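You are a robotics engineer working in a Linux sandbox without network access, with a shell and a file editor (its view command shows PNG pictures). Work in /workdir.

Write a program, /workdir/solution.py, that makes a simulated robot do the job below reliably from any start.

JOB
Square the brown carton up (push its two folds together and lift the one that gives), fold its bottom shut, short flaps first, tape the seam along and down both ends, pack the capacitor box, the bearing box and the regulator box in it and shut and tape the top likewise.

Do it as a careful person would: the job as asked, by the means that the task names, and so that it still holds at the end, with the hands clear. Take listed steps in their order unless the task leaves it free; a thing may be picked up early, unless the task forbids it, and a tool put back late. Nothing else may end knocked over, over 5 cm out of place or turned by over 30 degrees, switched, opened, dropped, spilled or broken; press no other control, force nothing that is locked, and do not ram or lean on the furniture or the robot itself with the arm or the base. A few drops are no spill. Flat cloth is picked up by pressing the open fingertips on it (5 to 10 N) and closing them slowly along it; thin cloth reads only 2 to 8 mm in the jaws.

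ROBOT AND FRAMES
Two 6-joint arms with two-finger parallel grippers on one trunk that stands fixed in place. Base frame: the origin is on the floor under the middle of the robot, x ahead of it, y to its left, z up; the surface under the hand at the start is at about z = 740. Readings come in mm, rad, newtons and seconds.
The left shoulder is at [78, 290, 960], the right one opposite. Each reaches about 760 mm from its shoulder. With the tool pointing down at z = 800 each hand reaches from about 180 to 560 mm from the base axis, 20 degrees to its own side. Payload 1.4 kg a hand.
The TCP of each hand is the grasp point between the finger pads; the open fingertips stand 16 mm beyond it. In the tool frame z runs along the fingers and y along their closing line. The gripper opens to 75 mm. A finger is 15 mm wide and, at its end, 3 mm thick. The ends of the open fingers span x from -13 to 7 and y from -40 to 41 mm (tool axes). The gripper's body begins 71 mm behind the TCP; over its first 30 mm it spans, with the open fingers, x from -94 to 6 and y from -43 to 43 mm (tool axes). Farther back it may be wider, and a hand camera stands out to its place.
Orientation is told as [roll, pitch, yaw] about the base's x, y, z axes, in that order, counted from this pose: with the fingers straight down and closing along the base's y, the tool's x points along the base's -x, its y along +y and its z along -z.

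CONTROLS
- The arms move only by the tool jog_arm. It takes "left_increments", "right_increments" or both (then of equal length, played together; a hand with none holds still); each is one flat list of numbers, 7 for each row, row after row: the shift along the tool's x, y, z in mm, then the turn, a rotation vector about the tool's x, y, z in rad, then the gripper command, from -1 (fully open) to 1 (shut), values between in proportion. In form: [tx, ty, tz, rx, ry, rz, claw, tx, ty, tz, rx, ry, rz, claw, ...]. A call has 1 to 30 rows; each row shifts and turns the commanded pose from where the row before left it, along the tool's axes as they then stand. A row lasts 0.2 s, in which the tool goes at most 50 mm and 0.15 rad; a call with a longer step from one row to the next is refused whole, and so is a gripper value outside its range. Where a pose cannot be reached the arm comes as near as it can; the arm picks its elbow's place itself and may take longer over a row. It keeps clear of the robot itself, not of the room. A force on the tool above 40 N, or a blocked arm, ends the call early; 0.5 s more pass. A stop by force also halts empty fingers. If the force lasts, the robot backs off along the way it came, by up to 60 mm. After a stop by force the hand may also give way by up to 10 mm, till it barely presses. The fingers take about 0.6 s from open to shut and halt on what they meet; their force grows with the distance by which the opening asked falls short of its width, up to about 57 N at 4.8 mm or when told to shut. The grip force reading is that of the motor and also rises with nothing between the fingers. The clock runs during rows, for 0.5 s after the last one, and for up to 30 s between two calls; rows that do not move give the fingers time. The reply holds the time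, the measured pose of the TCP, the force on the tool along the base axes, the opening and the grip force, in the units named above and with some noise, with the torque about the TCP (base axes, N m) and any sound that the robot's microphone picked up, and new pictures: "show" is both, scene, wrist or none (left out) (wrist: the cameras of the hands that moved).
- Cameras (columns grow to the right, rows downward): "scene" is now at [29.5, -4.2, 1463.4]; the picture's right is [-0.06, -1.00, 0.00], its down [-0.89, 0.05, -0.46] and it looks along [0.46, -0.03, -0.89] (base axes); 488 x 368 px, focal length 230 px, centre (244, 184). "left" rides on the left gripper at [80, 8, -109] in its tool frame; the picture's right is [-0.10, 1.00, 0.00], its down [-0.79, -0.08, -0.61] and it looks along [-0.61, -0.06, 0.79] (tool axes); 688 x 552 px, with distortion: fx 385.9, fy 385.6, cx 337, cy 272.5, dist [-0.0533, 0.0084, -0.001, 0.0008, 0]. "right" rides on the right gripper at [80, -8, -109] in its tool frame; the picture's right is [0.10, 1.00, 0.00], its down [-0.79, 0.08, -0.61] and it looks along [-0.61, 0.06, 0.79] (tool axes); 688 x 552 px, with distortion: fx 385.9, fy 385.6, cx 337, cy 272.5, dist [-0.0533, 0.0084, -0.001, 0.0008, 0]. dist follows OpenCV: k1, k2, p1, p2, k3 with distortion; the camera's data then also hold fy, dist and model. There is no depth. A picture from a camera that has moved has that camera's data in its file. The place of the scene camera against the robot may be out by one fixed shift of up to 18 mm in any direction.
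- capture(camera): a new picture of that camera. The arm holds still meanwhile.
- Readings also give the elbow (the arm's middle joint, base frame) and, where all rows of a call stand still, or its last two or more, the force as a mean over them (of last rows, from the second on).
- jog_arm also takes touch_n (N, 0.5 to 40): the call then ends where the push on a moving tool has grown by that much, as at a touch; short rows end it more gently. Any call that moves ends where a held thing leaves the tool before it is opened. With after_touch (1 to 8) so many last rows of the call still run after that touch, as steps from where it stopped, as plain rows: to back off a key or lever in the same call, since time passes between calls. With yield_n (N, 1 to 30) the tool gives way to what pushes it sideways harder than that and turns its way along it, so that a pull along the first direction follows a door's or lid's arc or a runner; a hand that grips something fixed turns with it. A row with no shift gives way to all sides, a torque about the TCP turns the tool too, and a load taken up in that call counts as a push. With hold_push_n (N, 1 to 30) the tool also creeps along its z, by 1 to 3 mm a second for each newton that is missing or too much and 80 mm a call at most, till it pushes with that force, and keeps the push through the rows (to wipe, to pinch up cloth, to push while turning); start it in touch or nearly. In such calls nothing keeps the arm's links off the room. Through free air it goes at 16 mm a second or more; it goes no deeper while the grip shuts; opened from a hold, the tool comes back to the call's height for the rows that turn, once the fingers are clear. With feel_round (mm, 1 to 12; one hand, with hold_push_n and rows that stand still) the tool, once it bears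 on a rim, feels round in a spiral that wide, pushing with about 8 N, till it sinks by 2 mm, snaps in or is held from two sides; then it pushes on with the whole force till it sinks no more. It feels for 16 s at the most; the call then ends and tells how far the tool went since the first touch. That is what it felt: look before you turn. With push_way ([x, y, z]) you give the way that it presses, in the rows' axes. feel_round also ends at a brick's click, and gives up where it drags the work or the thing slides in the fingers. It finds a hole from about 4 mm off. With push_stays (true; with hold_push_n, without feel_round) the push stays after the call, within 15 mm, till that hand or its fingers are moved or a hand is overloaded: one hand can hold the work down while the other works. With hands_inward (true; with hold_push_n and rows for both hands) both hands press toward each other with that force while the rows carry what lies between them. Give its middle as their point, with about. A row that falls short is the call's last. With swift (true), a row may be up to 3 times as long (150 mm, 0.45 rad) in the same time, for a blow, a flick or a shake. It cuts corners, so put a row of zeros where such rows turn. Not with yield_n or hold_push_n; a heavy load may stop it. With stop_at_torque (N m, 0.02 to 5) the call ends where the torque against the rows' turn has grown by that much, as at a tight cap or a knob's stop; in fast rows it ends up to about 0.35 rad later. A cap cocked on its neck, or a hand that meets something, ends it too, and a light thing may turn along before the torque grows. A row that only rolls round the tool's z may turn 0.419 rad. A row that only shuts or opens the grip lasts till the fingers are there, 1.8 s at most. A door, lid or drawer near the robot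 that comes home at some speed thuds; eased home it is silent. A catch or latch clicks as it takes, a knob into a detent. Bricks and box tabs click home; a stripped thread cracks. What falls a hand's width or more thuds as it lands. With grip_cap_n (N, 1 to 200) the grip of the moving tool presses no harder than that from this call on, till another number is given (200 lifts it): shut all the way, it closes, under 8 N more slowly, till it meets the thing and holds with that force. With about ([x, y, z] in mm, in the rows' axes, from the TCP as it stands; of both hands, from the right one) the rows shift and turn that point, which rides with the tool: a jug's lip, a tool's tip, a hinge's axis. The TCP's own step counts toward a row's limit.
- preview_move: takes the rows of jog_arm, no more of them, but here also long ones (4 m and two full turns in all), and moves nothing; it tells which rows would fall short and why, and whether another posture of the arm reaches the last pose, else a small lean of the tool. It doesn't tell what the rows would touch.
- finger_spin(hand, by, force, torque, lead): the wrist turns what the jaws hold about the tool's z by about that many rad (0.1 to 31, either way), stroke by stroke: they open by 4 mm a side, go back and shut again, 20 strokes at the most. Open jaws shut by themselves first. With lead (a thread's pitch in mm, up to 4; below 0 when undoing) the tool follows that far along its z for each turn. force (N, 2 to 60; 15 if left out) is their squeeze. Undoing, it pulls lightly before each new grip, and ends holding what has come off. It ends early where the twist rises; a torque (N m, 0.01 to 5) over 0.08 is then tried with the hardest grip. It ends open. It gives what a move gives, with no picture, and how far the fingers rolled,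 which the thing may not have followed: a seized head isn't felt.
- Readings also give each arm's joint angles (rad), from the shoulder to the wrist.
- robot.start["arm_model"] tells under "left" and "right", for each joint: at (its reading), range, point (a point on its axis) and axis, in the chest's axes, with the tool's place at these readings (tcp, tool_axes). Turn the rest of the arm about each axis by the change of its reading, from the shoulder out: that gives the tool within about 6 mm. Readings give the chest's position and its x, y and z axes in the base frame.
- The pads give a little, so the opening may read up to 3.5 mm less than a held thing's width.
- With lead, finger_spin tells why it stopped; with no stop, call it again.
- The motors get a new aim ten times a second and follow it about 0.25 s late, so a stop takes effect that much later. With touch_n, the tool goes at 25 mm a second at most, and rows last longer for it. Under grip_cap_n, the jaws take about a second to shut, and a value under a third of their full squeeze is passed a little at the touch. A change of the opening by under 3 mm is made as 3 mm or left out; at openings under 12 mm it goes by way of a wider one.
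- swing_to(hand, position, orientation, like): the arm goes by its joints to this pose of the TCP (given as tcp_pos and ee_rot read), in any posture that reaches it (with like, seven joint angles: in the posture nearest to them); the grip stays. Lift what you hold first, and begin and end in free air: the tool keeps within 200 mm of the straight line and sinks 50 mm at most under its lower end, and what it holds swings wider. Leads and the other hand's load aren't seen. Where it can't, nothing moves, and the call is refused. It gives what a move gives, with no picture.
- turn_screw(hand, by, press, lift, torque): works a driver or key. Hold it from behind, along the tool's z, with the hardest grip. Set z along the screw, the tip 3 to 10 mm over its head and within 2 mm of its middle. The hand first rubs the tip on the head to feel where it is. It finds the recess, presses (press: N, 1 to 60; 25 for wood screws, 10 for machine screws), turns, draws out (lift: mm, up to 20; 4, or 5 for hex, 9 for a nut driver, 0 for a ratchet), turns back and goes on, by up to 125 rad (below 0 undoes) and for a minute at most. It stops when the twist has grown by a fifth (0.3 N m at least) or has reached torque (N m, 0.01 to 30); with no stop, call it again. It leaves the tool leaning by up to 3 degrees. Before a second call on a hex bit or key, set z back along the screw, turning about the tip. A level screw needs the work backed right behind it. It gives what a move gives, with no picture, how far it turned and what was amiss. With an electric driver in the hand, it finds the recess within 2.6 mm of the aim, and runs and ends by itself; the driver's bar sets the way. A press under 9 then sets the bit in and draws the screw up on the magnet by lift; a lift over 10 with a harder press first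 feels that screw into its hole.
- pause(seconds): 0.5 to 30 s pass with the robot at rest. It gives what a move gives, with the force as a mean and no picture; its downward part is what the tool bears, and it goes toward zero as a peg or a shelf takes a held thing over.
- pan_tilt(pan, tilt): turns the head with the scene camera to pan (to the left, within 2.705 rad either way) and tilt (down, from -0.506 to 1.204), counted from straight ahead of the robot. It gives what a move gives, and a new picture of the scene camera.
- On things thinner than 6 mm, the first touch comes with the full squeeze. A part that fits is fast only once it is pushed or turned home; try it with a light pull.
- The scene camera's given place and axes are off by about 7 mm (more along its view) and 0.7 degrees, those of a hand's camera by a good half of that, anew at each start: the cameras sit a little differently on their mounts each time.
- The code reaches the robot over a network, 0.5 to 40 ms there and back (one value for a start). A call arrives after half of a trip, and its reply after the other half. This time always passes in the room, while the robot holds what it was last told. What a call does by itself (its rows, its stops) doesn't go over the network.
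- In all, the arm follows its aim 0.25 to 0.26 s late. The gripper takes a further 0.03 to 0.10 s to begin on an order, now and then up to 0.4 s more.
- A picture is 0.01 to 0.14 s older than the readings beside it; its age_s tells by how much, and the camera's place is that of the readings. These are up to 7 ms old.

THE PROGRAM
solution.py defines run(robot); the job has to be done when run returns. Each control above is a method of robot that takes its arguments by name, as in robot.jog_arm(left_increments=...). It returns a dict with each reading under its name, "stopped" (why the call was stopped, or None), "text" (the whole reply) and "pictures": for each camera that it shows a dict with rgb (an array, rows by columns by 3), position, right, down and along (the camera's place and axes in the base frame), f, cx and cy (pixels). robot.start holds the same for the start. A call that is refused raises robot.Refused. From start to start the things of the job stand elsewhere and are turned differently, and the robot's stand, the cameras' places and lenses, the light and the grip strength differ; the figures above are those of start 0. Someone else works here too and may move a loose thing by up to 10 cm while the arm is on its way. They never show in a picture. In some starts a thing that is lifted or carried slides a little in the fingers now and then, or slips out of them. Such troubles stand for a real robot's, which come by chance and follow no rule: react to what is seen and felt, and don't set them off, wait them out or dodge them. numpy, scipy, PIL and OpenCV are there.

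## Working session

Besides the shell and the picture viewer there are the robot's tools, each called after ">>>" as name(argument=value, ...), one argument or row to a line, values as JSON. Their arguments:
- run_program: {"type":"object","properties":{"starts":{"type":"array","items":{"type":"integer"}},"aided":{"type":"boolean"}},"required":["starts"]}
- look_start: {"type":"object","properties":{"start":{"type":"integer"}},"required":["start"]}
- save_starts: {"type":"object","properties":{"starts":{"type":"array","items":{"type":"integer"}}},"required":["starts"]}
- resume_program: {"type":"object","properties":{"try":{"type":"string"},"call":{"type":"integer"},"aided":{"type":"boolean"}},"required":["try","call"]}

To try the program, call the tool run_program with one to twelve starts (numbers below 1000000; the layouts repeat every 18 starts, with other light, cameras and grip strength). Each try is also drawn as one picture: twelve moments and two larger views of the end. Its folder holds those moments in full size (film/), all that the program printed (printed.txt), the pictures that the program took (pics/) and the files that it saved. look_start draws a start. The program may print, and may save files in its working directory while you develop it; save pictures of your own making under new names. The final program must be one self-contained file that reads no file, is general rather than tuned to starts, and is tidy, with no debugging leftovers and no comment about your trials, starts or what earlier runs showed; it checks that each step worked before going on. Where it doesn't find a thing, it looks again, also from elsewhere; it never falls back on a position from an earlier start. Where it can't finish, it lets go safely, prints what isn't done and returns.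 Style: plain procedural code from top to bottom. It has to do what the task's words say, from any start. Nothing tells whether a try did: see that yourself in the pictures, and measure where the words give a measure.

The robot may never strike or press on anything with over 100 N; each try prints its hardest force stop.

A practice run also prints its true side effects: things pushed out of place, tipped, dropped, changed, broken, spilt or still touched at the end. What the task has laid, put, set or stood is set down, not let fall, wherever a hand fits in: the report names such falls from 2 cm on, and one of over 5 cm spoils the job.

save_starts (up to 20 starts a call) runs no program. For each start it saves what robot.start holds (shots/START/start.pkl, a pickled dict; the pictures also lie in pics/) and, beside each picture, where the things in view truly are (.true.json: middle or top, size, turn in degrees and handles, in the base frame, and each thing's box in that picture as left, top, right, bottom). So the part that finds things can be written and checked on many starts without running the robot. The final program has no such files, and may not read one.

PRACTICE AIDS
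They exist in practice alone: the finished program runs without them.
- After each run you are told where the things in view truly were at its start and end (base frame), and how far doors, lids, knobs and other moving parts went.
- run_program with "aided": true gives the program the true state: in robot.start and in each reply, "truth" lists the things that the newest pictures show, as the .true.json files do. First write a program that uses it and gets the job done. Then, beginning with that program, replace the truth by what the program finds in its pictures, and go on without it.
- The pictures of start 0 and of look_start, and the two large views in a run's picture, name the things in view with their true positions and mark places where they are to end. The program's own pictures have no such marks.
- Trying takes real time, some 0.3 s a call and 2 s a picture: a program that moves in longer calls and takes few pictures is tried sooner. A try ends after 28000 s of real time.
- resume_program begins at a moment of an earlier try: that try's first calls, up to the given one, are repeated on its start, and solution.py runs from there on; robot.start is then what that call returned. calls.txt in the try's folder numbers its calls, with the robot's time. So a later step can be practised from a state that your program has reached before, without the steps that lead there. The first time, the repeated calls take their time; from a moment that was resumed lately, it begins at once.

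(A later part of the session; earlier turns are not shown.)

```bash
cd /workdir; cat src/c_job.py
```

```text
# ---------------------------------------------------------------- the small boxes

def carton_walls():
    """Place, direction and size of each wall of the standing carton, as high as its flaps rise."""
    carton, (along, across) = state["carton"], carton_axes()
    height = rim_height() - TABLE + FLAP * np.cos(rad(min(carton["flaps"].values())))
    return [(carton["at"] + side * offset / 2, carton["yaw"], (*size, height)) for side in (1, -1)
            for offset, size in ((LENGTH * along, (BOARD, WIDTH)), (WIDTH * across, (LENGTH, BOARD)))
            if carton["stance"] != "lying"]


def box_grasp(name, like=None):
    """The most upright grasp that is within reach and clear of the other things: pose and span, or None."""
    place, yaw, size = state["boxes"][name]
    obstacles = carton_walls() + [box for other, box in state["boxes"].items() if other != name]
    choices = []
    for quarter, tilt, twist in itertools.product(range(4), range(-40, 31, 10), (0, -12, 12)):
        span = size[1 - quarter % 2]
        along = turn((yaw + quarter * np.pi / 2 + rad(twist)) * Z) @ X
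        R = axes(blend(-Z, along, -tilt), along)
        pose = place + max(12, size[2] - 18) * Z - (5 + tilt / 5) * along, R
        if span < 55 and reachable("left", pose, 0.13):
            spheres = hand_spheres("left", pose, span + 25)
            room = min([clearance(spheres, *obstacle) for obstacle in obstacles] + [12])
            cost = abs(tilt) + 2 * abs(twist) + 1.5 * span - 5 * room + abs(solve_arm("left", pose)[0][5])
            choices.append((cost + (0 if like is None else 90 * np.linalg.norm(turn_between(like, R))), pose, span))
    return min(choices, key=lambda choice: choice[0])[1:] if choices else None


def above(hand, pose, height):
    return leaned_into_reach(hand, shifted(pose, height * Z))


def at_carton(place, distance):
    return state["carton"]["stance"] != "lying" and np.linalg.norm((place - state["carton"]["at"])[:2]) < distance


def clear_above(hand, pose, height):
    """The pose raised by a height, or over the flaps where it is in or next to the standing carton."""
    return above(hand, pose, max(height, TABLE + 230 - pose[0][2]) if at_carton(pose[0], 200) else height)


def draw_nearer(name):
    """Drags a box that no grasp reaches toward the shoulder, with the fingertips on its top."""
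    top = state["boxes"][name][0] + state["boxes"][name][2] * Z
    out = unit((top - (60, 300, 0)) * (1, 1, 0))
    pose = leaned_into_reach("left", (top + 5 * out, axes(-Z, -out)))
    press = -3 * Z
    move({"left": route("left", above("left", pose, 50))}, opening=15)
    move({"left": [loaded("left", pose, press), loaded("left", shifted(pose, -90 * out), press),
                   shifted(pose, 60 * Z - 90 * out)]}, step=15)
    step_aside("left")
    locate_boxes()


def take_box(name):
    """Picks a box up with the left hand and notes the grasp in the box's own frame."""
    for _ in range(3):
        if not box_grasp(name):
            draw_nearer(name)
    grasp, expected = box_grasp(name), state["boxes"][name][0]
    require(grasp, f"the {name} cannot be reached")
    move({"left": route("left", clear_above("left", grasp[0], 100)) + [above("left", grasp[0], 55)]}, opening=75)
    seen = box_in(look("left"), name)
    if not seen:
        move({"left": [clear_above("left", grasp[0], 150)]})
        seen = box_in(look("left"), name)
    require(seen and np.linalg.norm(seen[0] - expected) < 30, f"the {name} was moved")
    state["boxes"][name] = seen

    # What the camera tells holds only while the wrist stays turned as it is.
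    pose, span = box_grasp(name, grasp[0][1]) or grasp
    spare = 12 if at_carton(pose[0], 90) else 25
    move({"left": route("left", above("left", pose, 45)) + [pose]}, step=25, opening=span + spare)
    settle("left", pose, 4)
    state["maybe fallen"].add(name)
    take_hold("left", name, span, BOX_GRIP, leeway=14)
    note("held", name)
    place, yaw, size = state["boxes"].pop(name)
    state["box in hand"] = name, size, turn(-yaw * Z) @ (pose_of("left")[0] - place), turn(-yaw * Z) @ pose[1]
    move({"left": [clear_above("left", pose_of("left"), 80)]})


def release_box(spare):
    grip("left", min(75, gap_of("left") + spare), grip_cap_n=200)
    name, size, _, _ = state.pop("box in hand")
    if size == BOXES[name]:
        state["maybe fallen"].discard(name)


def stock_place():
    """A free place on the table to the left of the work."""
    def merit(place):
        room = min([np.linalg.norm(place - box[0]) for box in state["boxes"].values()] + [105])
        return room + 3 * min(inside_table(place), 45)

    return max((vec(x, y, TABLE) for x in range(280, 510, 10) for y in np.arange(STOCK_EDGE + 20, 420, 10)), key=merit)


def stock_box():
    """Sets the box in the hand down at a free place, with its length pointing ahead."""
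    name, size, tip, R = state["box in hand"]
    place, now = stock_place(), solve_arm("left", state["aim"]["left"])[0]
    choices = []
    for yaw in rad(np.arange(0, 360, 15)):
        pose = place + turn(yaw * Z) @ tip - 2 * Z, turn(yaw * Z) @ R
        fits = reachable("left", pose, 0.12) and reachable("left", shifted(pose, 50 * Z), 0.12)
        choices.append((3 * abs(np.sin(yaw)) + 0.3 * abs(solve_arm("left", pose)[0] - now).max() - 10 * fits, yaw, pose))
    _, yaw, pose = min(choices, key=lambda choice: choice[0])
    if at_carton(pose_of("left")[0], 200):
        step_aside("left")
    move({"left": route("left", above("left", pose, 70)) + [shifted(pose, 25 * Z), shifted(pose, 10 * Z), pose]})
    release_box(22)
    move({"left": [above("left", pose, 80)]})
    state["boxes"][name] = place, yaw, size


def boxes_in_the_way(leeway):
    locate_boxes()
    return [name for name, (place, _, _) in sorted(state["boxes"].items(), key=lambda item: -item[1][0][1])
            if place[1] < STOCK_EDGE - leeway or np.hypot(place[0] - 60, place[1] - 300) > 470 + leeway]


def clear_work_place(leeway=0):
    """Moves the boxes to the left of the work, where they can be taken from straight above."""
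    for name in boxes_in_the_way(leeway):
        take_box(name)
        stock_box()
    step_aside("left")
    require(not boxes_in_the_way(leeway + 10), "a box is still in the way")


# ---------------------------------------------------------------- opening the carton

def carton_axes():
    """Level directions: along the carton to the right, and across it away from the robot."""
    along = turn(state["carton"]["yaw"] * Z) @ X
    return along, np.cross(Z, along)


def poker(hand, point, along, lean, force=0 * Z):
    """The aim for shut fingers that lean along the carton and push with their tip at the point."""
    pose = point, axes(blend(-Z, along, lean), np.cross(along, Z))
    return loaded(hand, leaned_into_reach(hand, pose, force), force)


def at_folds(middle, along, spare, height, force=0.0, press=0.0):
    left, right = (middle + reach * along + height * Z for reach in (-LENGTH / 2 - spare, LENGTH / 2 + WIDTH + spare))
    return {"left": poker("left", left, along, 10, force * along - press * Z),
            "right": poker("right", right, along, 0, -force * along - press / 2 * Z)}


def together(*stations):
    return {hand: [station[hand] for station in stations] for hand in stations[0]}


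def slide_flat():
    """Takes the flat carton between two fingertips at its folds and slides it in front of the robot."""
    middle, (along, _) = state["carton"]["at"], carton_axes()
    goal = vec(432, -50, TABLE)
    move({hand: route(hand, pose) for hand, pose in at_folds(middle, along, 16, 70).items()}, opening=0)
    move(together(at_folds(middle, along, 16, 22)))
    confirm_carton()
    move(together(at_folds(middle, along, 16, -2, 0, 4)), step=7)
    move(together(*(at_folds(middle + t * (goal - middle), unit(along * (1 - t) - Y * t), 0, -2, 7, 4)
                    for t in (0, 0, 0.2, 0.4, 0.6, 0.8, 1))), step=15)
    lag = goal[0] - (pose_of("left")[0] + pose_of("right")[0])[0] / 2
    move(together(at_folds(goal + lag * X, -Y, 0, -2, 7, 4)), step=15)
    state["carton"].update(at=goal, yaw=-np.pi / 2)


def square_up():
    """Pushes the two folds together and lifts the right one over, past square, so that the creases keep."""
    look_at_carton()
    if state["carton"]["skew"] > rad(40):
        return
    slide_flat()
    along, stop, start = -Y, pose_of("left")[0], pose_of("right")[0]

    def station(force, angle, lean, other=-15, spare=0):
        fold = start + WIDTH * (blend(along, Z, angle) - along) + (spare + state["opening"]["right"] / 2) * along
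        return {"left": poker("left", stop, along, lean, force * along - 5 * Z),
                "right": poker("right", fold, along, other, force * unit(stop - fold) - 4 * (angle < 2) * Z)}

    def span_after(*stations):
        move(together(*(station(*numbers) for numbers in stations)), step=10, spin=0.07)
        note("span", np.linalg.norm(pose_of("left")[0] - pose_of("right")[0]) - gap_of("right") / 2)
        return np.linalg.norm(pose_of("left")[0] - pose_of("right")[0]) - gap_of("right") / 2

    # Leaning, with its outer fingertip on the table, the right hand has the inner one at the very crease.
    for opening in (13, 9, 16, 12, 6):
        move(together(station(0, 1, 10, -10, 3), station(0, 3, 10, -25, 14)), step=20)
        grip("right", opening)
        require(span_after((0, 1, 10, -25, 12), (6, 1, 10, -25)) > LENGTH + WIDTH - 25, "the folds were missed")
        flat = span_after((7, 22, 10, -25))
        span_after((24, 22, 10, -25))
        if span_after((8, 22, 12, -25), (8, 32, 18, -20)) < flat - 7:
            break
        span_after((6, 1, 10, -25))
    else:
        require(False, "the folds did not give")
    span_after((6, 38, 30), (4, 45, 40), (3, 60, 50), (2, 75, 62), (3, 90, 62), (3, 105, 62), (3, 120, 62), (3, 132, 62))
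    last = station(0, 68, 45, -10, 12)
    away = {"left": poker("left", stop - 40 * along + 70 * Z, along, 30),
            "right": poker("right", last["right"][0] + 50 * along + 40 * Z, along, 0)}
    move(together(station(0, 110, 62), station(0, 90, 62), station(0, 75, 55), last, away), step=20, spin=0.1)
    step_aside("left", "right")

    look_at_carton()
    require(state["carton"]["skew"] > rad(40), "the carton did not open")


def stand_up(stance, goal, yaw):
    """Pinches the upper near flap of the lying carton and stands the carton on its far side."""
    look_at_carton()
    carton, (along, across) = state["carton"], carton_axes()
    if carton["stance"] == stance:
        return
    wall = WIDTH * blend(along, Z, np.degrees(carton["skew"]))
    start = carton["at"] + wall + 5 * Z - 89 * across
    R = axes(blend(across, -Z, 8), along)
    move({"right": route("right", (start - 30 * across + 130 * Z, R))
          + [(start - 52 * across + height * Z, R) for height in (60, 10)]}, opening=75)
    confirm_carton()
    move({"right": [(start, R)]}, step=20)
    take_hold("right", "flap", BOARD)
    edge = carton["at"] + (HEIGHT / 2 + (FLAP if stance == "inverted" else BOARD / 2)) * across
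    foot = goal - turn(-np.pi / 2 * along) @ wall / 2 - BOARD * across

    def tipped(angle, lag=0):
        way = min(angle / 70, 1)
        pivot = edge + way * (foot - edge) + (12 * np.sin(np.pi * way) + 6 * np.sin(2 * rad(angle))) * Z
        swing = turn(way * (yaw - carton["yaw"]) * Z)
        tip = pivot + turn(-rad(angle) * along) @ (start - edge)
        return goal + swing @ (tip - goal), swing @ turn(-rad(angle - lag) * along) @ R

    move({"right": [tipped(angle) for angle in (14, 28, 42, 56, 70)]}, step=25, spin=0.1)
    carton.update(stance=stance, at=goal, yaw=yaw)
    move({"right": [tipped(80, 4), tipped(90, 14)]}, step=12)
    note("tipped")
    grip("right", 60)
    move({"right": [shifted(tipped(90, 35), 80 * Z)]})
    step_aside("right")
    look_at_carton()
    if np.linalg.norm(carton["at"] - goal) > 55:
        carton["stance"] = "lying"
    require(carton["stance"] == stance, "the carton does not stand")


def lead_carton(path, step, twist=0.0):
    """Takes the carton between two fingertips on its end walls and leads their midpoint along (place, direction)s."""
    def station(middle, yaw, force, spare=0, rise=0):
        along, aims = turn(yaw * Z) @ X, {}
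        for hand, side in SIDE.items():
            tip = middle - side * (LENGTH / 2 + BOARD + spare) * along + rise * Z
            aims[hand] = poker(hand, tip, turn(side * twist * Z) @ along, side * 38, side * force * along)
        return aims

    first, last = path[0], path[-1]
    move({hand: route(hand, station(*first, 0, 45, 90)[hand], station(*first, 0, 25)[hand]) for hand in SIDE}, opening=0)
    confirm_carton()
    move(together(station(*first, 0), station(*first, 8)), step=10)
    move(together(*(station(*numbers, 8) for numbers in path), station(*last, 0), station(*last, 0, 25)), step=step, spin=0.1)
    move({hand: route(hand, station(*last, 0, 45, 90)[hand], aside(hand)) for hand in SIDE})


def slide_carton(site):
    look_at_carton()
    at, yaw = state["carton"]["at"], state["carton"]["yaw"]
    lead_carton([(at + way * (site["at"] - at) + (rim_height() - TABLE - 35) * Z, yaw + way * (site["yaw"] - yaw))
                 for way in np.linspace(0, 1, 5)], 20)
    look_at_carton()
    require(carton_near(site, 25), "the carton did not come along")


def carton_near(site, limit):
    carton = state["carton"]
    return np.linalg.norm(carton["at"] - site["at"]) < limit and abs(carton["yaw"] - site["yaw"]) < limit / 150


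# ---------------------------------------------------------------- flaps

def rim_height():
    """Height of the long flaps' hinges on the side that is up."""
    return TABLE + HEIGHT + (FLAP if state["carton"]["stance"] == "inverted" else BOARD / 2)


def long_hinge(side):
    """Middle of the hinge of the far (side 1) or the near (side -1) long flap."""
    carton, (along, across) = state["carton"], carton_axes()
    wall = WIDTH * blend(along, across, np.degrees(carton["skew"]))
    return carton["at"] + side * (wall + BOARD * across) / 2 + (rim_height() - TABLE) * Z


def hold_near_flap(holder):
    """Pinches the near long flap and slides the carton to the work place by it. Returns the hand's pose."""
    def hold(hinge, toward):
        return hinge - HOLD_BACK * toward + 48 * Z, axes(toward - Z, -toward)

    look_at_carton()
    carton, toward = state["carton"], SIDE[holder] * carton_axes()[0]
    pinch = hold(long_hinge(-1), toward)
    move({holder: route(holder, shifted(pinch, 70 * Z - 30 * toward)) + [shifted(pinch, 55 * Z)]}, opening=55)
    confirm_carton()
    move({holder: [pinch]}, step=28)
    take_hold(holder, "long flap", BOARD)
    carton.update(at=WORK_PLACE, yaw=-np.pi / 2)
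    pinch = hold(WORK_PLACE + (rim_height() - TABLE) * Z - (WIDTH + BOARD) / 2 * X, -SIDE[holder] * Y)
    move({holder: [pinch, loaded(holder, pinch, -4 * Z)]}, step=20)
    carton.update(carton_in(look("scene")) or {})
    return pinch
< truncated lines 314-597 >

    The roller is steered back onto the last station in those directions in which it does not bear on the carton.
    """
    along, (place, height, _, push, press) = carton_axes()[0], stations[-1]
    goal, free = vec(place, 0, height), vec(0, 0.5, not press) if push or press else np.ones(3)
    frame, heard = turn(state["carton"]["yaw"] * Z), ""
    for way in (stations, stations[-1:], stations[-1:]):
        heard += move({"right": [gun_aim(seam_top() + frame @ (state["steering"] + (place, 0, height)), along, lean,
                                         push * along - press * Z) for place, height, lean, push, press in way]}, step=10)
        error = free * (goal - roller_at())
        state["steering"] = np.clip(state["steering"] + 0.7 * error, -35, 35)
        note("roll", np.round(stations[-1]), state["steering"].round(), heard)
        if abs(error).max() < 5:
            break
    return heard


def press_flaps():
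    """Comes down astride both long flaps with the open left hand and holds them shut."""
    carton, (along, across) = state["carton"], carton_axes()
    spot = seam_top() - 40 * along
    R = above("left", (spot, axes(along - Z, -along)), 70)[1]
    move({"left": route("left", (spot - 90 * along + 100 * Z, R)) + [(spot + 70 * Z, R)]}, opening=75)
    confirm_carton()
    shift, twist = carton_offset("left")
    spot += shift - shift @ along * along
    R = turn(turn_between(np.eye(3), twist) @ along * along) @ R

    # The jaws close as the flaps go down, so that the fingertips need not slide on them.
    for height, force, opening in ((66, 0, 75), (44, 1, 75), (38, 2.5, 62), (30, 4, 52), (18, 7, 45), (0, 18, 42)):
        move({"left": [loaded("left", (spot + height * Z, R), force * (0.1 * along - Z))]}, step=12, opening=opening)
    note("pressed", turn(-carton["yaw"] * Z) @ (pose_of("left")[0] - spot))
    spot -= carton["at"]
    carton.update(carton_in(look("scene"), flaps=SHUT) or {})
    require(abs(vec(across, Z) @ (pose_of("left")[0] - carton["at"] - spot)).max() < 15, "the long flaps did not shut")


def sight_gun():
    """Measures how the gun sits in the fingers."""
    view, (tip, R) = look("scene"), pose_of("right")
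    G = R @ state["gun in hand"][1].T
    shift, twist, share = displacement(view, gun_shape(view, tip - G @ GUN_GRASP[0], G), tip)
    require(share > 0.25, "the tape gun is not seen in the hand")
    G = twist @ G
    state["gun in hand"] = GUN_GRASP[0] - G.T @ shift, G.T @ R
    note("sighted", share)


def sight_roller():
    """Measures where the roller is on the half-taped seam, and moves the carton's place to match."""
    view, carton, (tip, R), (grasp, Q) = look("scene"), state["carton"], pose_of("right"), state["gun in hand"]
    top = seam_top()[2]
    strip = prism(itertools.product((-60, LENGTH / 2 + BOARD), (-24, 24)), top, top)

    def shape(numbers):
        x, y, yaw = numbers[:3]
        G = turn(numbers[5:]) @ R @ Q.T
        return (carton_shape(carton, (x, y, yaw, carton["skew"])) + [("tape", strip @ turn(yaw * Z).T + (x, y, 0))]
                + gun_shape(view, vec(*numbers[3:5], top + 12) - G @ ROLLER, G))

    guess = vec(*carton["at"][:2], carton["yaw"], *(tip + R @ Q.T @ (ROLLER - grasp))[:2], 0, 0, 0)
    numbers = fit(view, shape, guess, (7, 7, 0.04, 7, 7, 0.06, 0.06, 0.06), 0.0005)[0]
    seen = vec(*numbers[3:5] - numbers[:2], 0) @ turn(numbers[2] * Z)
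    note("sighted", "roller", seen[:2].round(), roller_at()[:2].round())
    carton["at"] = carton["at"] + np.clip(roller_at() - seen, -20, 20)[:2] @ carton_axes()


def feel_far_wall():
    """Corrects the carton's place by the roller that bears on its far end wall."""
    error = roller_at()[0] - 121
    require(abs(error) < 30, "the far end wall was missed")
    state["carton"]["at"] = state["carton"]["at"] + error * carton_axes()[0]


def start_tape():
    """Sticks the tape low on the far end wall and rolls it up and onto the seam."""
    (along, _), top = carton_axes(), seam_top()
    move({"right": [gun_waiting(top[2] - TABLE), gun_aim(top + 160 * along + 5 * Z, along, -8)]})
    sight_gun()
    state["steering"] = np.zeros(3)
    roll((155, -58, -10, 0, 0))
    first = roll((135, -58, -10, 0, 0), (120, -58, -10, -3.5, 0))
    feel_far_wall()
    first += roll((121, -58, -10, -6, 0), (121, -50, -10, -6, 0), (121, -40, -10, -6, 0))
    feel_far_wall()
    heard = roll((121, -30, -9, -6, 0), (121, -20, -7, -6, 0), (121, -18, -6, -2, 0))

    # The roller climbs in small steps till it slips in over the corner, and then dabs its way over the flaps' ends.
    for height in range(-12, 31, 6):
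        heard += roll((117 - height / 3, height, -4, -1.8, 0))
        if roller_at()[0] < 100:
            break
    require(roller_at()[0] < 100, "a long flap stands up")
    require("rip" in first + heard, "the tape did not take")
    level = roller_at()[2]
    for place in (99, 86):
        heard += roll((place, level + 2, -3, 0, 0), (place, level - 3, -3, 0, 6))
    level = roller_at()[2]
    heard += roll((70, level, -1, -1, 7))
    require(roller_at()[0] < 95, "the roller caught on the carton's edge")
    heard += roll((50, level, 0, -1, 8), (35, level, 0, -1, 10))
    state["carton"]["flaps"].update(SHUT)
    return heard


def hold_down(place, offset):
    """Sets the shut left fingers on the carton, at a place along the seam and an offset beyond it."""
    along, across = carton_axes()
    hold = (seam_top() + place * along + offset * across,
            axes(blend(blend(along, -across, 47), -Z, 25), -Z) @ turn(rad(-70) * Z))
    now = pose_of("left")
    move({"left": [now, shifted(now, 30 * Z - 20 * along)]})
    move({"left": route("left", shifted(hold, 25 * Z))}, opening=0)
    move({"left": [hold, loaded("left", hold, -13 * Z)]}, step=15)


def finish_tape():
    """Rolls on along the seam, leans the blade clear, feels for the near edge and rolls down the wall."""
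    level, heard = roller_at()[2] + 3, ""
    for place, lean, pull in ((0, 4, -1), (-30, 9, -1), (-52, 14, -0.5), (-58, 28, 0), (-63, 41, 0), (-68, 54, 0)):
        heard += roll((place, level, lean, pull, 7))
    sight_roller()
    start, _, level = roller_at()
    for place in np.arange(start - 8, -170, -8):
        heard += roll((place, level, 54, 0, 7))
        if roller_at()[2] < level - 11:
            break
    wall = roller_at()[0] + 3
    require(-175 < wall < -95, "the near end wall was missed")
    heard += roll((wall - 2, level - 16, 57, 0, 0), (wall - 2, level - 29, 60, 0, 0))
    hold_down(-40, 12)
    for depth, push in ((29, 3), (31, 7), (44, 7)):
        heard += roll((roller_at()[0] + 2, level - depth, 60, push, 0))
    roll((roller_at()[0] + 2, level - 58, 60, 7, 0))
    return heard


def cut_tape():
    """Tips the blade against the wall."""
    wall, _, height = roller_at()
    cut = any("snap" in roll((wall, height - (60 - lean) / 3, lean, 4, 0)) for lean in (44, 36, 28, 20, 12))
    roll((wall - 35, -45, 25, 0, 0), (wall - 35, 50, 25, 0, 0))
    return cut


def tape_shown():
    """The share of the seam and of the near end's upper part on which the head camera sees tape."""
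    view, (along, across), top = look("scene"), carton_axes(), seam_top()
    line = vec(*[top + place * along for place in range(-100, 101, 20)],
               *[top - (LENGTH / 2 + BOARD) * along - depth * Z for depth in (15, 30)])
    tape, card = (sample(view, view["hsv"][..., 1], line - offset * across) for offset in (0, 50))
    note("tape", (100 * (tape - card)).round())
    return np.mean(tape - card > 0.1)


def withdraw_gun():
    (along, _), top = carton_axes(), seam_top()
    if roller_at()[1] > -100:
        move({"right": [gun_aim(top + max(roller_at()[0], 0) * along + 60 * Z, along, 10), gun_waiting(top[2] + 60 - TABLE)]})
    move({"right": [gun_waiting()]})
    restore_aim("right")


def tape_seam():
    """Holds the long flaps shut and runs the tape up the far end, along the seam and down the near end."""
    look_at_carton()
    if not carton_near(TAPE_SITE, 25):
        step_aside("left")
        rest_gun()
        slide_carton(TAPE_SITE)
    take_gun()
    press_flaps()
    heard = start_tape()
    hold_down(-65, 55)
    heard += finish_tape()
    cut = cut_tape()
    withdraw_gun()
    now = pose_of("left")
    move({"left": [now, shifted(now, 50 * Z - 30 * carton_axes()[0])]})
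    step_aside("left")
    look_at_carton()
    require(tape_shown() == 1 and cut and "snap" not in heard, "the tape does not run from end to end")


# ---------------------------------------------------------------- turning over and packing

def lay_on_side():
    """Lifts the carton between two fingertips off its middle, so that it swings its opening toward the robot."""
    carton = state["carton"]
    look_at_carton()
    lead_carton([(carton["at"] + reach * carton_axes()[1] + height * Z, carton["yaw"])
                 for reach, height in ((-40, 111), (-40, 190), (-5, 190), (0, 125))], 10, rad(14))
    note("turned")
    look_at_carton()
    require(tape_shown() < 0.5, "the carton did not turn over")
    carton.update(stance="lying", floor=True, flaps=dict.fromkeys(SHUT, 0.0))


def in_carton(aside, height):
    """The left hand upright in the open carton, with its fingers closing across it."""
    along, across = carton_axes()
    tip = state["carton"]["at"] + 5 * along + aside * across + (2 * BOARD + height) * Z
    return leaned_into_reach("left", (tip, axes(-Z, -along)))


def lower_hand(aside, level):
    """Lowers the left fingertips to a level over the carton's floor, and tells whether they got there."""
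    move({"left": [in_carton(aside, level + 45)]}, step=20)
    settle("left", in_carton(aside, level + 45))
    start = state["aim"]["left"]
    move({"left": [shifted(start, -47 * Z)]}, step=9)
    note("down", pose_of("left")[0] - in_carton(aside, level)[0])
    down = pose_of("left")[0][2] < in_carton(aside, level + 16)[0][2]
    if not down:
        move({"left": [start]}, step=20)
    return down


def push_to_wall(side):
    """Goes down beside the box just packed and opens the fingers, so that it slides up to its wall."""
    grip("left", 0)
    require(any(lower_hand(-aside * side, 4) for aside in (16, 25, 8, 33)), "the fingers find no room in the carton")
    for opening, aside in ((20, -8), (38, 0), (52, 3)):
        move({"left": [in_carton(aside * side, 12)]}, step=4, opening=opening)
    note("spread")
    grip("left", 40)


def pack_box(name, side):
    """Sets a box down on the carton's floor: toward the far (side 1) or the near (-1) wall, or between the others."""
    look_at_carton()
    clear_work_place(10)
    take_box(name)
    level = state["box in hand"][2][2]
    over = in_carton(0, level + 200)
    move({"left": route("left", above("left", shifted(over, -175 * carton_axes()[0]), 5), over)})
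    confirm_carton()
    move({"left": [in_carton(0, level + 165)]})
    state["carton"]["at"] = state["carton"]["at"] + carton_offset("left")[0] * (1, 1, 0)
    move({"left": [in_carton(0, level + 130), in_carton(8 * side, level + 90)]}, step=20)
    require(any(lower_hand(aside, level) for aside in ([15 * side, 22 * side] if side else [3, 10, -4, 16, -10])),
            f"the {name} finds no room in the carton")
    release_box(18 if side else 9)
    move({"left": [shifted(state["aim"]["left"], 40 * Z)]}, step=15)
    if side:
        push_to_wall(side)
    move({"left": [in_carton(0, 70), in_carton(0, 130), over]}, step=25)
    seen = patches(look("left"), name, TABLE + level, 300)
    step_aside("left")
    require(any(at_carton(place, 90) for place in seen), f"the {name} is not in the carton")
    state["packed"].append(name)


# ---------------------------------------------------------------- the job

def shutting(side):
    return [(f"fold the short flaps of the {side}", fold_short_flaps),
            (f"take the tape gun for the {side}", take_gun),
            (f"fold the far long flap of the {side}", crease_long_flap, "far"),
            (f"fold the near long flap of the {side}", crease_long_flap, "near"),
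            (f"tape the {side}", tape_seam),
            (f"lay the tape gun down after the {side}", rest_gun),
            (f"slide the carton back after the {side}", slide_carton, TURNING_SITE)]


STEPS = [("find the things", survey),
         ("clear the work place", clear_work_place),
         ("square the carton up", square_up),
         ("stand the carton bottom up", stand_up, "inverted", WORK_PLACE - 110 * Y, -np.pi / 2),
         *shutting("bottom"),
         ("lay the carton on its side", lay_on_side),
         ("stand the carton upright", stand_up, "upright", WORK_PLACE, PACK_YAW),
         ("pack the capacitor box", pack_box, "capacitor box", 1),
         ("pack the bearing box", pack_box, "bearing box", -1),
         ("pack the regulator box", pack_box, "regulator box", 0),
         *shutting("top"),
         ("put the tape gun back", return_gun)]


def let_go():
    """Takes the load off the arms and draws them clear. A box is set down; the tape gun stays in the hand."""
    for hand, thing in (("right", "gun in hand"), ("left", "box in hand")):
        if gap_of(hand) < 1 or thing not in state:
            state.pop(thing, None)
            state["holding"].discard(hand)
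    if "right" in state["holding"]:
        move({"right": [carrying_gun(shifted(pose_of("right"), height * Z)) for height in (0, 50)]})
        withdraw_gun()
    free = {hand: pose_of(hand) for hand in ("right", "left") if hand not in state["holding"]}
    move(together(free))
    for hand, pose in free.items():
        grip(hand, min(75, gap_of(hand) + 12), grip_cap_n=200)
        back = shifted(pose, -30 * pose[1][:, 2])
        move({hand: [clear_above(hand, back if clearance(hand_spheres(hand, back, 75), *TRUNK) > 30 else pose, 50)]})
        grip(hand, 75)
        step_aside(hand)
    if "left" in state["holding"]:
        move({"left": [clear_above("left", pose_of("left"), 50)]})
        stock_box()
        step_aside("left")


def attempt(step, *arguments):
    """Tries a step up to three times, and lets go before each new try."""
    for left in reversed(range(3)):
        try:
            return step(*arguments)
        except RuntimeError as trouble:  # noted
            note("!!", trouble)
            if not left:
                raise
            if step is not let_go:
                attempt(let_go)


def begin(robot):
    state.clear()
    state.update(robot=robot, reading={name: value for name, value in robot.start.items() if name != "pictures"})
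    state.update(aim={hand: pose_of(hand) for hand in SIDE}, opening={hand: 75.0 for hand in SIDE}, holding=set(), astray=set())
    state.update({"head": None, "mounts": {}, "white": {}, "packed": [], "maybe fallen": set()})
    state["bare table"] = vec(*itertools.product(range(280, 570, 10), range(-620, 330, 10), [TABLE]))
    state["carton"] = dict(stance="lying", yaw=-np.pi / 2, skew=rad(2), floor=False, flaps=dict.fromkeys(SHUT, 0.0))
```

```bash
cd /workdir; cat src/a_base.py
```

```text
"""Squares up a flat carton, shuts and tapes its bottom, packs three boxes and shuts and tapes its top.

Lengths are in mm, forces in N, moments in N m. A hand's pose is (fingertip position, tool axes).
"""
import itertools
import re
from functools import partial

import cv2
import numpy as np
from scipy.optimize import least_squares, minimize
from scipy.spatial.transform import Rotation

X, Y, Z = np.eye(3)
rad = np.radians
TABLE = 740.0

SIDE = {"left": 1.0, "right": -1.0}
DOWN = np.diag([-1.0, 1.0, -1.0])
AHEAD = np.array([[0.0, 0, 1], [0, 1, 0], [-1, 0, 0]])
TIP = 16 * Z
JOINT_LOW = np.array([-2.583, -1.535, 0.035, -1.535, 0.035, -2.059])
JOINT_HIGH = np.array([3.019, 2.059, 3.054, 1.535, 3.106, 2.059])
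JOINT_STIFFNESS = np.array([80.0, 80, 80, 10, 10, 10])
TRUNK = 870 * Z, 0, (316, 820, 23)
SHOULDER_PLATE = np.array([(165, 415, 882), (165, -415, 882), (-100, -415, 882), (-100, 415, 882)])

LENGTH, WIDTH, HEIGHT, FLAP, BOARD = 220.0, 150.0, 100.6, 76.8, 3.5
SHUT = dict.fromkeys(("near", "far", "left", "right"), 90.0)
KEPT_FOLD, LOCKING_FOLD = 0.52, 65.0
BOXES = {"capacitor box": (75, 36, 36), "regulator box": (70, 50, 45), "bearing box": (50, 40, 28)}
BOX_GRIP = 10
STOCK_EDGE = 262.0
HOLD_BACK, PUSH_RADIUS = 45.0, 62.0
WORK_PLACE = np.array([365, -20, TABLE])
TURNING_SITE = {"at": np.array([435, -70, TABLE]), "yaw": rad(-90)}
FAR_CREASE_SITE = {"at": np.array([420, -190, TABLE]), "yaw": rad(-83)}
TAPE_SITE = {"at": np.array([404, -260, TABLE]), "yaw": rad(-55)}
PACK_YAW = rad(-72)

GUN_HALF, GUN_WEIGHT = 29.0, 5.5
GUN_REST = np.array([385, -540, TABLE + GUN_HALF]), rad(30)
GUN_ROLLING_SITE = np.array([420, -500, TABLE + GUN_HALF]), rad(-29)
ROLLER, GUN_BALANCE = np.array([141.5, -50.5, 0]), np.array([10.0, -10, -3])
GUN_HANDLE, GUN_HUB = np.array([-88.0, -17, 0]), np.array([33, 7.5, 0])
GUN_LIES = Rotation.from_euler("zx", ((0, 0), (6.4, 90), (0, 180), (-21, -90), (49, -90)), degrees=True).as_matrix()
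GUN_GRASP = np.array([-42.0, -17, -20]), Rotation.from_euler("xy", (180, -20), degrees=True).as_matrix()

# Hue, its spread and the least saturation, with the table taken as white.
COLOURS = {"card": (31, 11, 0.22), "tape": (29, 10, 0.54), "red": (2, 14, 0.42), "capacitor box": (50, 11, 0.36),
           "bearing box": (218, 25, 0.28), "regulator box": (137, 35, 0.2)}

state = {}


# ---------------------------------------------------------------- geometry

def vec(*values):
    return np.array(values, float)


def unit(v):
    return v / np.linalg.norm(v)


def turn(rotation_vector):
    return cv2.Rodrigues(np.asarray(rotation_vector, float))[0]


def turn_between(a, b):
    return Rotation.from_matrix(a.T @ b).as_rotvec()


def blend(a, b, degrees):
    """Direction a, turned toward the direction b that is square to it."""
    return a * np.cos(rad(degrees)) + b * np.sin(rad(degrees))


def axes(z, x):
    z = unit(z)
    x = unit(x - z * (z @ x))
    return np.column_stack([x, np.cross(z, x), z])


def shifted(pose, shift):
    return pose[0] + shift, pose[1]


def heading(R):
    return np.arctan2(R[1, 0], R[0, 0])


def wrapped(angle, period=2 * np.pi):
    return (angle + period / 2) % period - period / 2


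# ---------------------------------------------------------------- the arms

def arm_chain(hand, q):
    """Place and axes of each link from the shoulder out, and last those of the fingertip."""
    side = SIDE[hand]
    turns = (-side * q[0] * Z, q[1] * Y, (q[2] - np.pi / 2) * Y, q[3] * Y,
             side * (q[4] - np.pi / 2) * Z, -side * q[5] * X)
    links = ((20, 0, 0), (0, 0, 264), (245, 0, 60), (74, 0, 0), (0, 0, 0), (182.3, 0, -44))
    p, R, chain = vec(60, 300 * side, 960), np.eye(3), []
    for joint, link in zip(turns, links):
        R = R @ turn(joint)
        chain.append((p, R))
        p = p + R @ link
    return chain + [(p, R @ AHEAD)]


def solve_arm(hand, pose):
    """Joint angles for a pose, and how far they are inside their ranges (below 0: out of reach)."""
    side = SIDE[hand]
    wrist = pose[0] - pose[1] @ (44, 0, 182.3) - (60, 300 * side, 960)
    azimuth = np.arctan2(wrist[1], wrist[0])
    M = turn(-azimuth * Z) @ pose[1] @ AHEAD.T
    yaw = np.arcsin(np.clip(M[1, 0], -1, 1))
    pitch = np.arctan2(-M[2, 0], M[0, 0])
    roll = np.arctan2(-M[1, 2], M[1, 1])
    out = np.hypot(wrist[0], wrist[1]) - 20 - 74 * np.cos(pitch)
    up = wrist[2] + 74 * np.sin(pitch)
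    upper, fore, span = 264.0, np.hypot(245, 60), np.hypot(out, up)
    bend = np.arccos(np.clip((span ** 2 - upper ** 2 - fore ** 2) / (2 * upper * fore), -1, 1))
    shoulder = np.arctan2(out, up) - np.arctan2(fore * np.sin(bend), upper + fore * np.cos(bend))
    elbow = bend + np.arctan2(60, 245)
    q = vec(-side * azimuth, shoulder, elbow, pitch - shoulder - elbow + np.pi / 2,
            np.pi / 2 + side * yaw, -side * roll)
    return q, min((q - JOINT_LOW).min(), (JOINT_HIGH - q).min(), (upper + fore - span) / 100)


def reachable(hand, pose, margin=0.08):
    return solve_arm(hand, pose)[1] > margin and clearance(hand_spheres(hand, pose, 75), *TRUNK) > 150 * margin


def leaned_into_reach(hand, pose, force=0 * Z):
    """The pose with the tool leaned outward, or inward, as little as lets the hand exert the force there."""
    across = unit(np.cross(pose[0] - (60, 300 * SIDE[hand], 0), Z))
    for margin, degrees in itertools.product((0.12, 0.02), sorted(range(-60, 61, 2), key=abs)):
        leaned = pose[0], turn(rad(degrees) * across) @ pose[1]
        if reachable(hand, leaned, margin) and solve_arm(hand, loaded(hand, leaned, force))[1] > margin - 0.08:
            return leaned
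    raise RuntimeError(f"the {hand} hand cannot reach {pose[0].round()}")


def within_ranges(hand, pose):
    """The pose, or the nearest one to it where a joint would just pass its end."""
    q, margin = solve_arm(hand, pose)
    require(margin > -0.2, f"the {hand} hand cannot reach {pose[0].round()}")
    return pose if margin > 0.01 else arm_chain(hand, np.clip(q, JOINT_LOW + 0.01, JOINT_HIGH - 0.01))[-1]


def loaded(hand, pose, force, at=None, moment=(0, 0, 0)):
    """The aim at which the soft joints hold the pose while exerting a force and a moment."""
    q = solve_arm(hand, pose)[0]
    at = pose[0] if at is None else at
    side = SIDE[hand]
    torques = [(R @ axis) @ (np.cross(at - p, force) / 1000 + moment)
               for (p, R), axis in zip(arm_chain(hand, q), (-side * Z, Y, Y, Y, side * Z, -side * X))]
    return arm_chain(hand, q + torques / JOINT_STIFFNESS)[-1]


def hand_spheres(hand, pose, opening):
    """Rows of x, y, z and radius that fill the fingers, the gripper's body and its camera."""
    y = 8 * SIDE[hand]
    parts = [np.linspace((-44, 0, -182, 31), (-44, 0, -121, 31), 3),
             np.linspace((0, y, -131, 7), (75, y, -131, 7), 7), [(86, y, -133, 17)]]
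    parts += [np.linspace((-79, row, -102, 16), (-9, row, -102, 16), 4) for row in (-28, 0, 28)]
    for finger, t in itertools.product((-1, 1), np.linspace(0, 1, 9)):
        r = 2 + 11 * t
        rest = finger * (opening / 2 + r), -2 - 75 * t, r
        parts.append(np.linspace((7 - r - 15 * t, *rest), (r - 13 - 65 * t, *rest), 4))
    spheres = np.vstack(parts)
    return np.c_[pose[0] + spheres[:, :3] @ pose[1].T, spheres[:, 3]]


def arm_spheres(hand, q, opening):
    _, (shoulder, _), (elbow, fore), (pitch, link), (wrist, _), _, pose = arm_chain(hand, q)
    knee = elbow + fore @ (50, 0, 58)
    links = ((shoulder, elbow, 42, 7), (elbow, knee, 50, 3), (knee, pitch, 38, 7),
             (pitch, wrist, 33, 3), (wrist, wrist + 60 * link[:, 2], 33, 3))
    return np.vstack([np.linspace((*a, r), (*b, r), n) for a, b, r, n in links]
                     + [hand_spheres(hand, pose, opening)])


def clearance(spheres, place, yaw, size):
    """The least distance of the spheres from a block that stands at a place."""
    local = (spheres[:, :3] - place - size[2] / 2 * Z) @ turn(yaw * Z)
    return (np.linalg.norm(np.maximum(np.abs(local) - np.divide(size, 2), 0), axis=1) - spheres[:, 3]).min()


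# ---------------------------------------------------------------- moving

def ask(control, **arguments):
    try:
        reply = getattr(state["robot"], control)(**arguments)
    except state["robot"].Refused as refusal:
        raise RuntimeError(f"a call was refused ({refusal})") from refusal
    state["reading"].update({name: value for name, value in reply.items() if name != "pictures"})
    return reply


def pose_of(hand):
    reading = state["reading"]
    R = Rotation.from_euler("xyz", reading[hand + "_ee_rot"]).as_matrix() @ DOWN
    return reading[hand + "_tcp_pos"] + R @ TIP, R


def gap_of(hand):
    return state["reading"][hand + "_finger_gap"]


def cut_into_rows(paths, step, spin):
    """For each hand the pose at the end of each row; the hands pass their n-th poses together."""
    rows = {hand: [state["aim"][hand]] for hand in paths}
    for i in range(max(map(len, paths.values()))):
        legs = {}
        for hand, path in paths.items():
            (p, R), goal = rows[hand][-1], within_ranges(hand, path[min(i, len(path) - 1)])
            legs[hand] = p, R, goal[0] - p, turn_between(R, goal[1])
        count = 1 + int(max(max(np.linalg.norm(way) / step, np.linalg.norm(twist) / spin)
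                            for _, _, way, twist in legs.values()))
        for hand, (p, R, way, twist) in legs.items():
            rows[hand] += [(p + way * t, R @ turn(twist * t)) for t in np.arange(1, count + 1) / count]
    return {hand: [within_ranges(hand, pose) for pose in poses[1:]] for hand, poses in rows.items()}


def increments(hand, poses):
    numbers = []
    for (p, R), (to, Q) in zip([state["aim"][hand]] + poses, poses):
        numbers += [*R.T @ (to - Q @ TIP - p + R @ TIP), *turn_between(R, Q), 1 - state["opening"][hand] / 37.5]
    return [float(number) for number in numbers]


def move(paths, step=45.0, spin=0.145, opening=None, **options):
    """Takes each named hand through its list of poses. Returns what was heard on the way."""
    if opening is not None:
        state["opening"].update(dict.fromkeys(paths, opening))
        state["holding"] -= set(paths)
    rows = cut_into_rows(paths, step, spin)
    heard = ""
    while any(rows.values()):
        reply = ask("jog_arm", **{hand + "_increments": increments(hand, rows[hand][:30]) for hand in rows}, **options)
        heard += " ".join(line for line in reply["text"].split("\n") if "heard" in line)
        stopped, short = reply["stopped"], "out of reach" in reply["text"]
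        done = int(re.search(r"row (\d+)", stopped or reply["text"])[1]) if stopped or short else 30
        for hand in rows:
            state["aim"][hand] = pose_of(hand) if stopped else rows[hand][:done][-1]
        state["astray"].update(SIDE if stopped or short else ())
        require(not short or "short by 0.0 mm" in reply["text"], "a move fell short")
        require(not stopped or "left the tool" in stopped, f"a move was stopped ({stopped})")
        lost = {hand for hand in state["holding"] if gap_of(hand) < 1}
        state["holding"] -= lost
        require(lost.isdisjoint(rows), "what was held slipped out of the fingers")
        rows = cut_into_rows({hand: poses[done - bool(stopped):] for hand, poses in rows.items()}, step, spin)
    return heard


def restore_aim(hand):
    """A move that falls short leaves the robot's commanded pose off the program's aim; this sets it there again."""
    if hand in state["astray"]:
        tip, R = state["aim"][hand]
        ask("swing_to", hand=hand, position=(tip - R @ TIP).tolist(),
            orientation=Rotation.from_matrix(R @ DOWN).as_euler("xyz").tolist())
        state["astray"].remove(hand)


def route(hand, *goals):
    """Poses through free air from the present aim by way of the goals, with all joints turning evenly."""
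    path, q = [], solve_arm(hand, state["aim"][hand])[0]
    for goal in goals:
        end = solve_arm(hand, within_ranges(hand, goal))[0]
        probe = [arm_chain(hand, angles)[-1] for angles in np.linspace(q, end, 9)]
        count = 1 + int(8 * max(max(np.linalg.norm(b[0] - a[0]) / 43, np.linalg.norm(turn_between(a[1], b[1])) / 0.139)
                                for a, b in zip(probe, probe[1:])))
        path += [arm_chain(hand, angles)[-1] for angles in np.linspace(q, end, count + 1)[1:]]
        q = end
    return path


def settle(hand, pose, tolerance=2.5):
    """Makes up for the joints' friction until the hand reads the pose, or something is in its way."""
    limit = 20
    while tolerance < np.linalg.norm(pose[0] - pose_of(hand)[0]) < limit:
        error = pose[0] - pose_of(hand)[0]
        move({hand: [shifted(state["aim"][hand], error)]})
        limit = 0.8 * np.linalg.norm(error)


def grip(hand, opening, **options):
    move({hand: [state["aim"][hand]]}, opening=opening, **options)
    return gap_of(hand)


def take_hold(hand, thing, width, force=200, leeway=8):
    require(abs(grip(hand, 0, grip_cap_n=force) - width) < min(0.75 * width, leeway), f"the {thing} was missed")
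    state["holding"].add(hand)


def raised(hand, azimuth, reach):
    swing = turn(rad(azimuth) * Z)
    return leaned_into_reach(hand, (vec(60, 300 * SIDE[hand], 1000) + reach * swing @ X, swing @ turn(-0.3 * Y) @ DOWN))


def aside(hand):
    """A pose beside the work, out of the head camera's way."""
    return raised(hand, 20 if hand == "left" else -55, 275)


def step_aside(*hands):
    move({hand: route(hand, aside(hand)) for hand in hands})
    for hand in hands:
        restore_aim(hand)


def require(condition, failure):
    if not condition:
        raise RuntimeError(failure)
```

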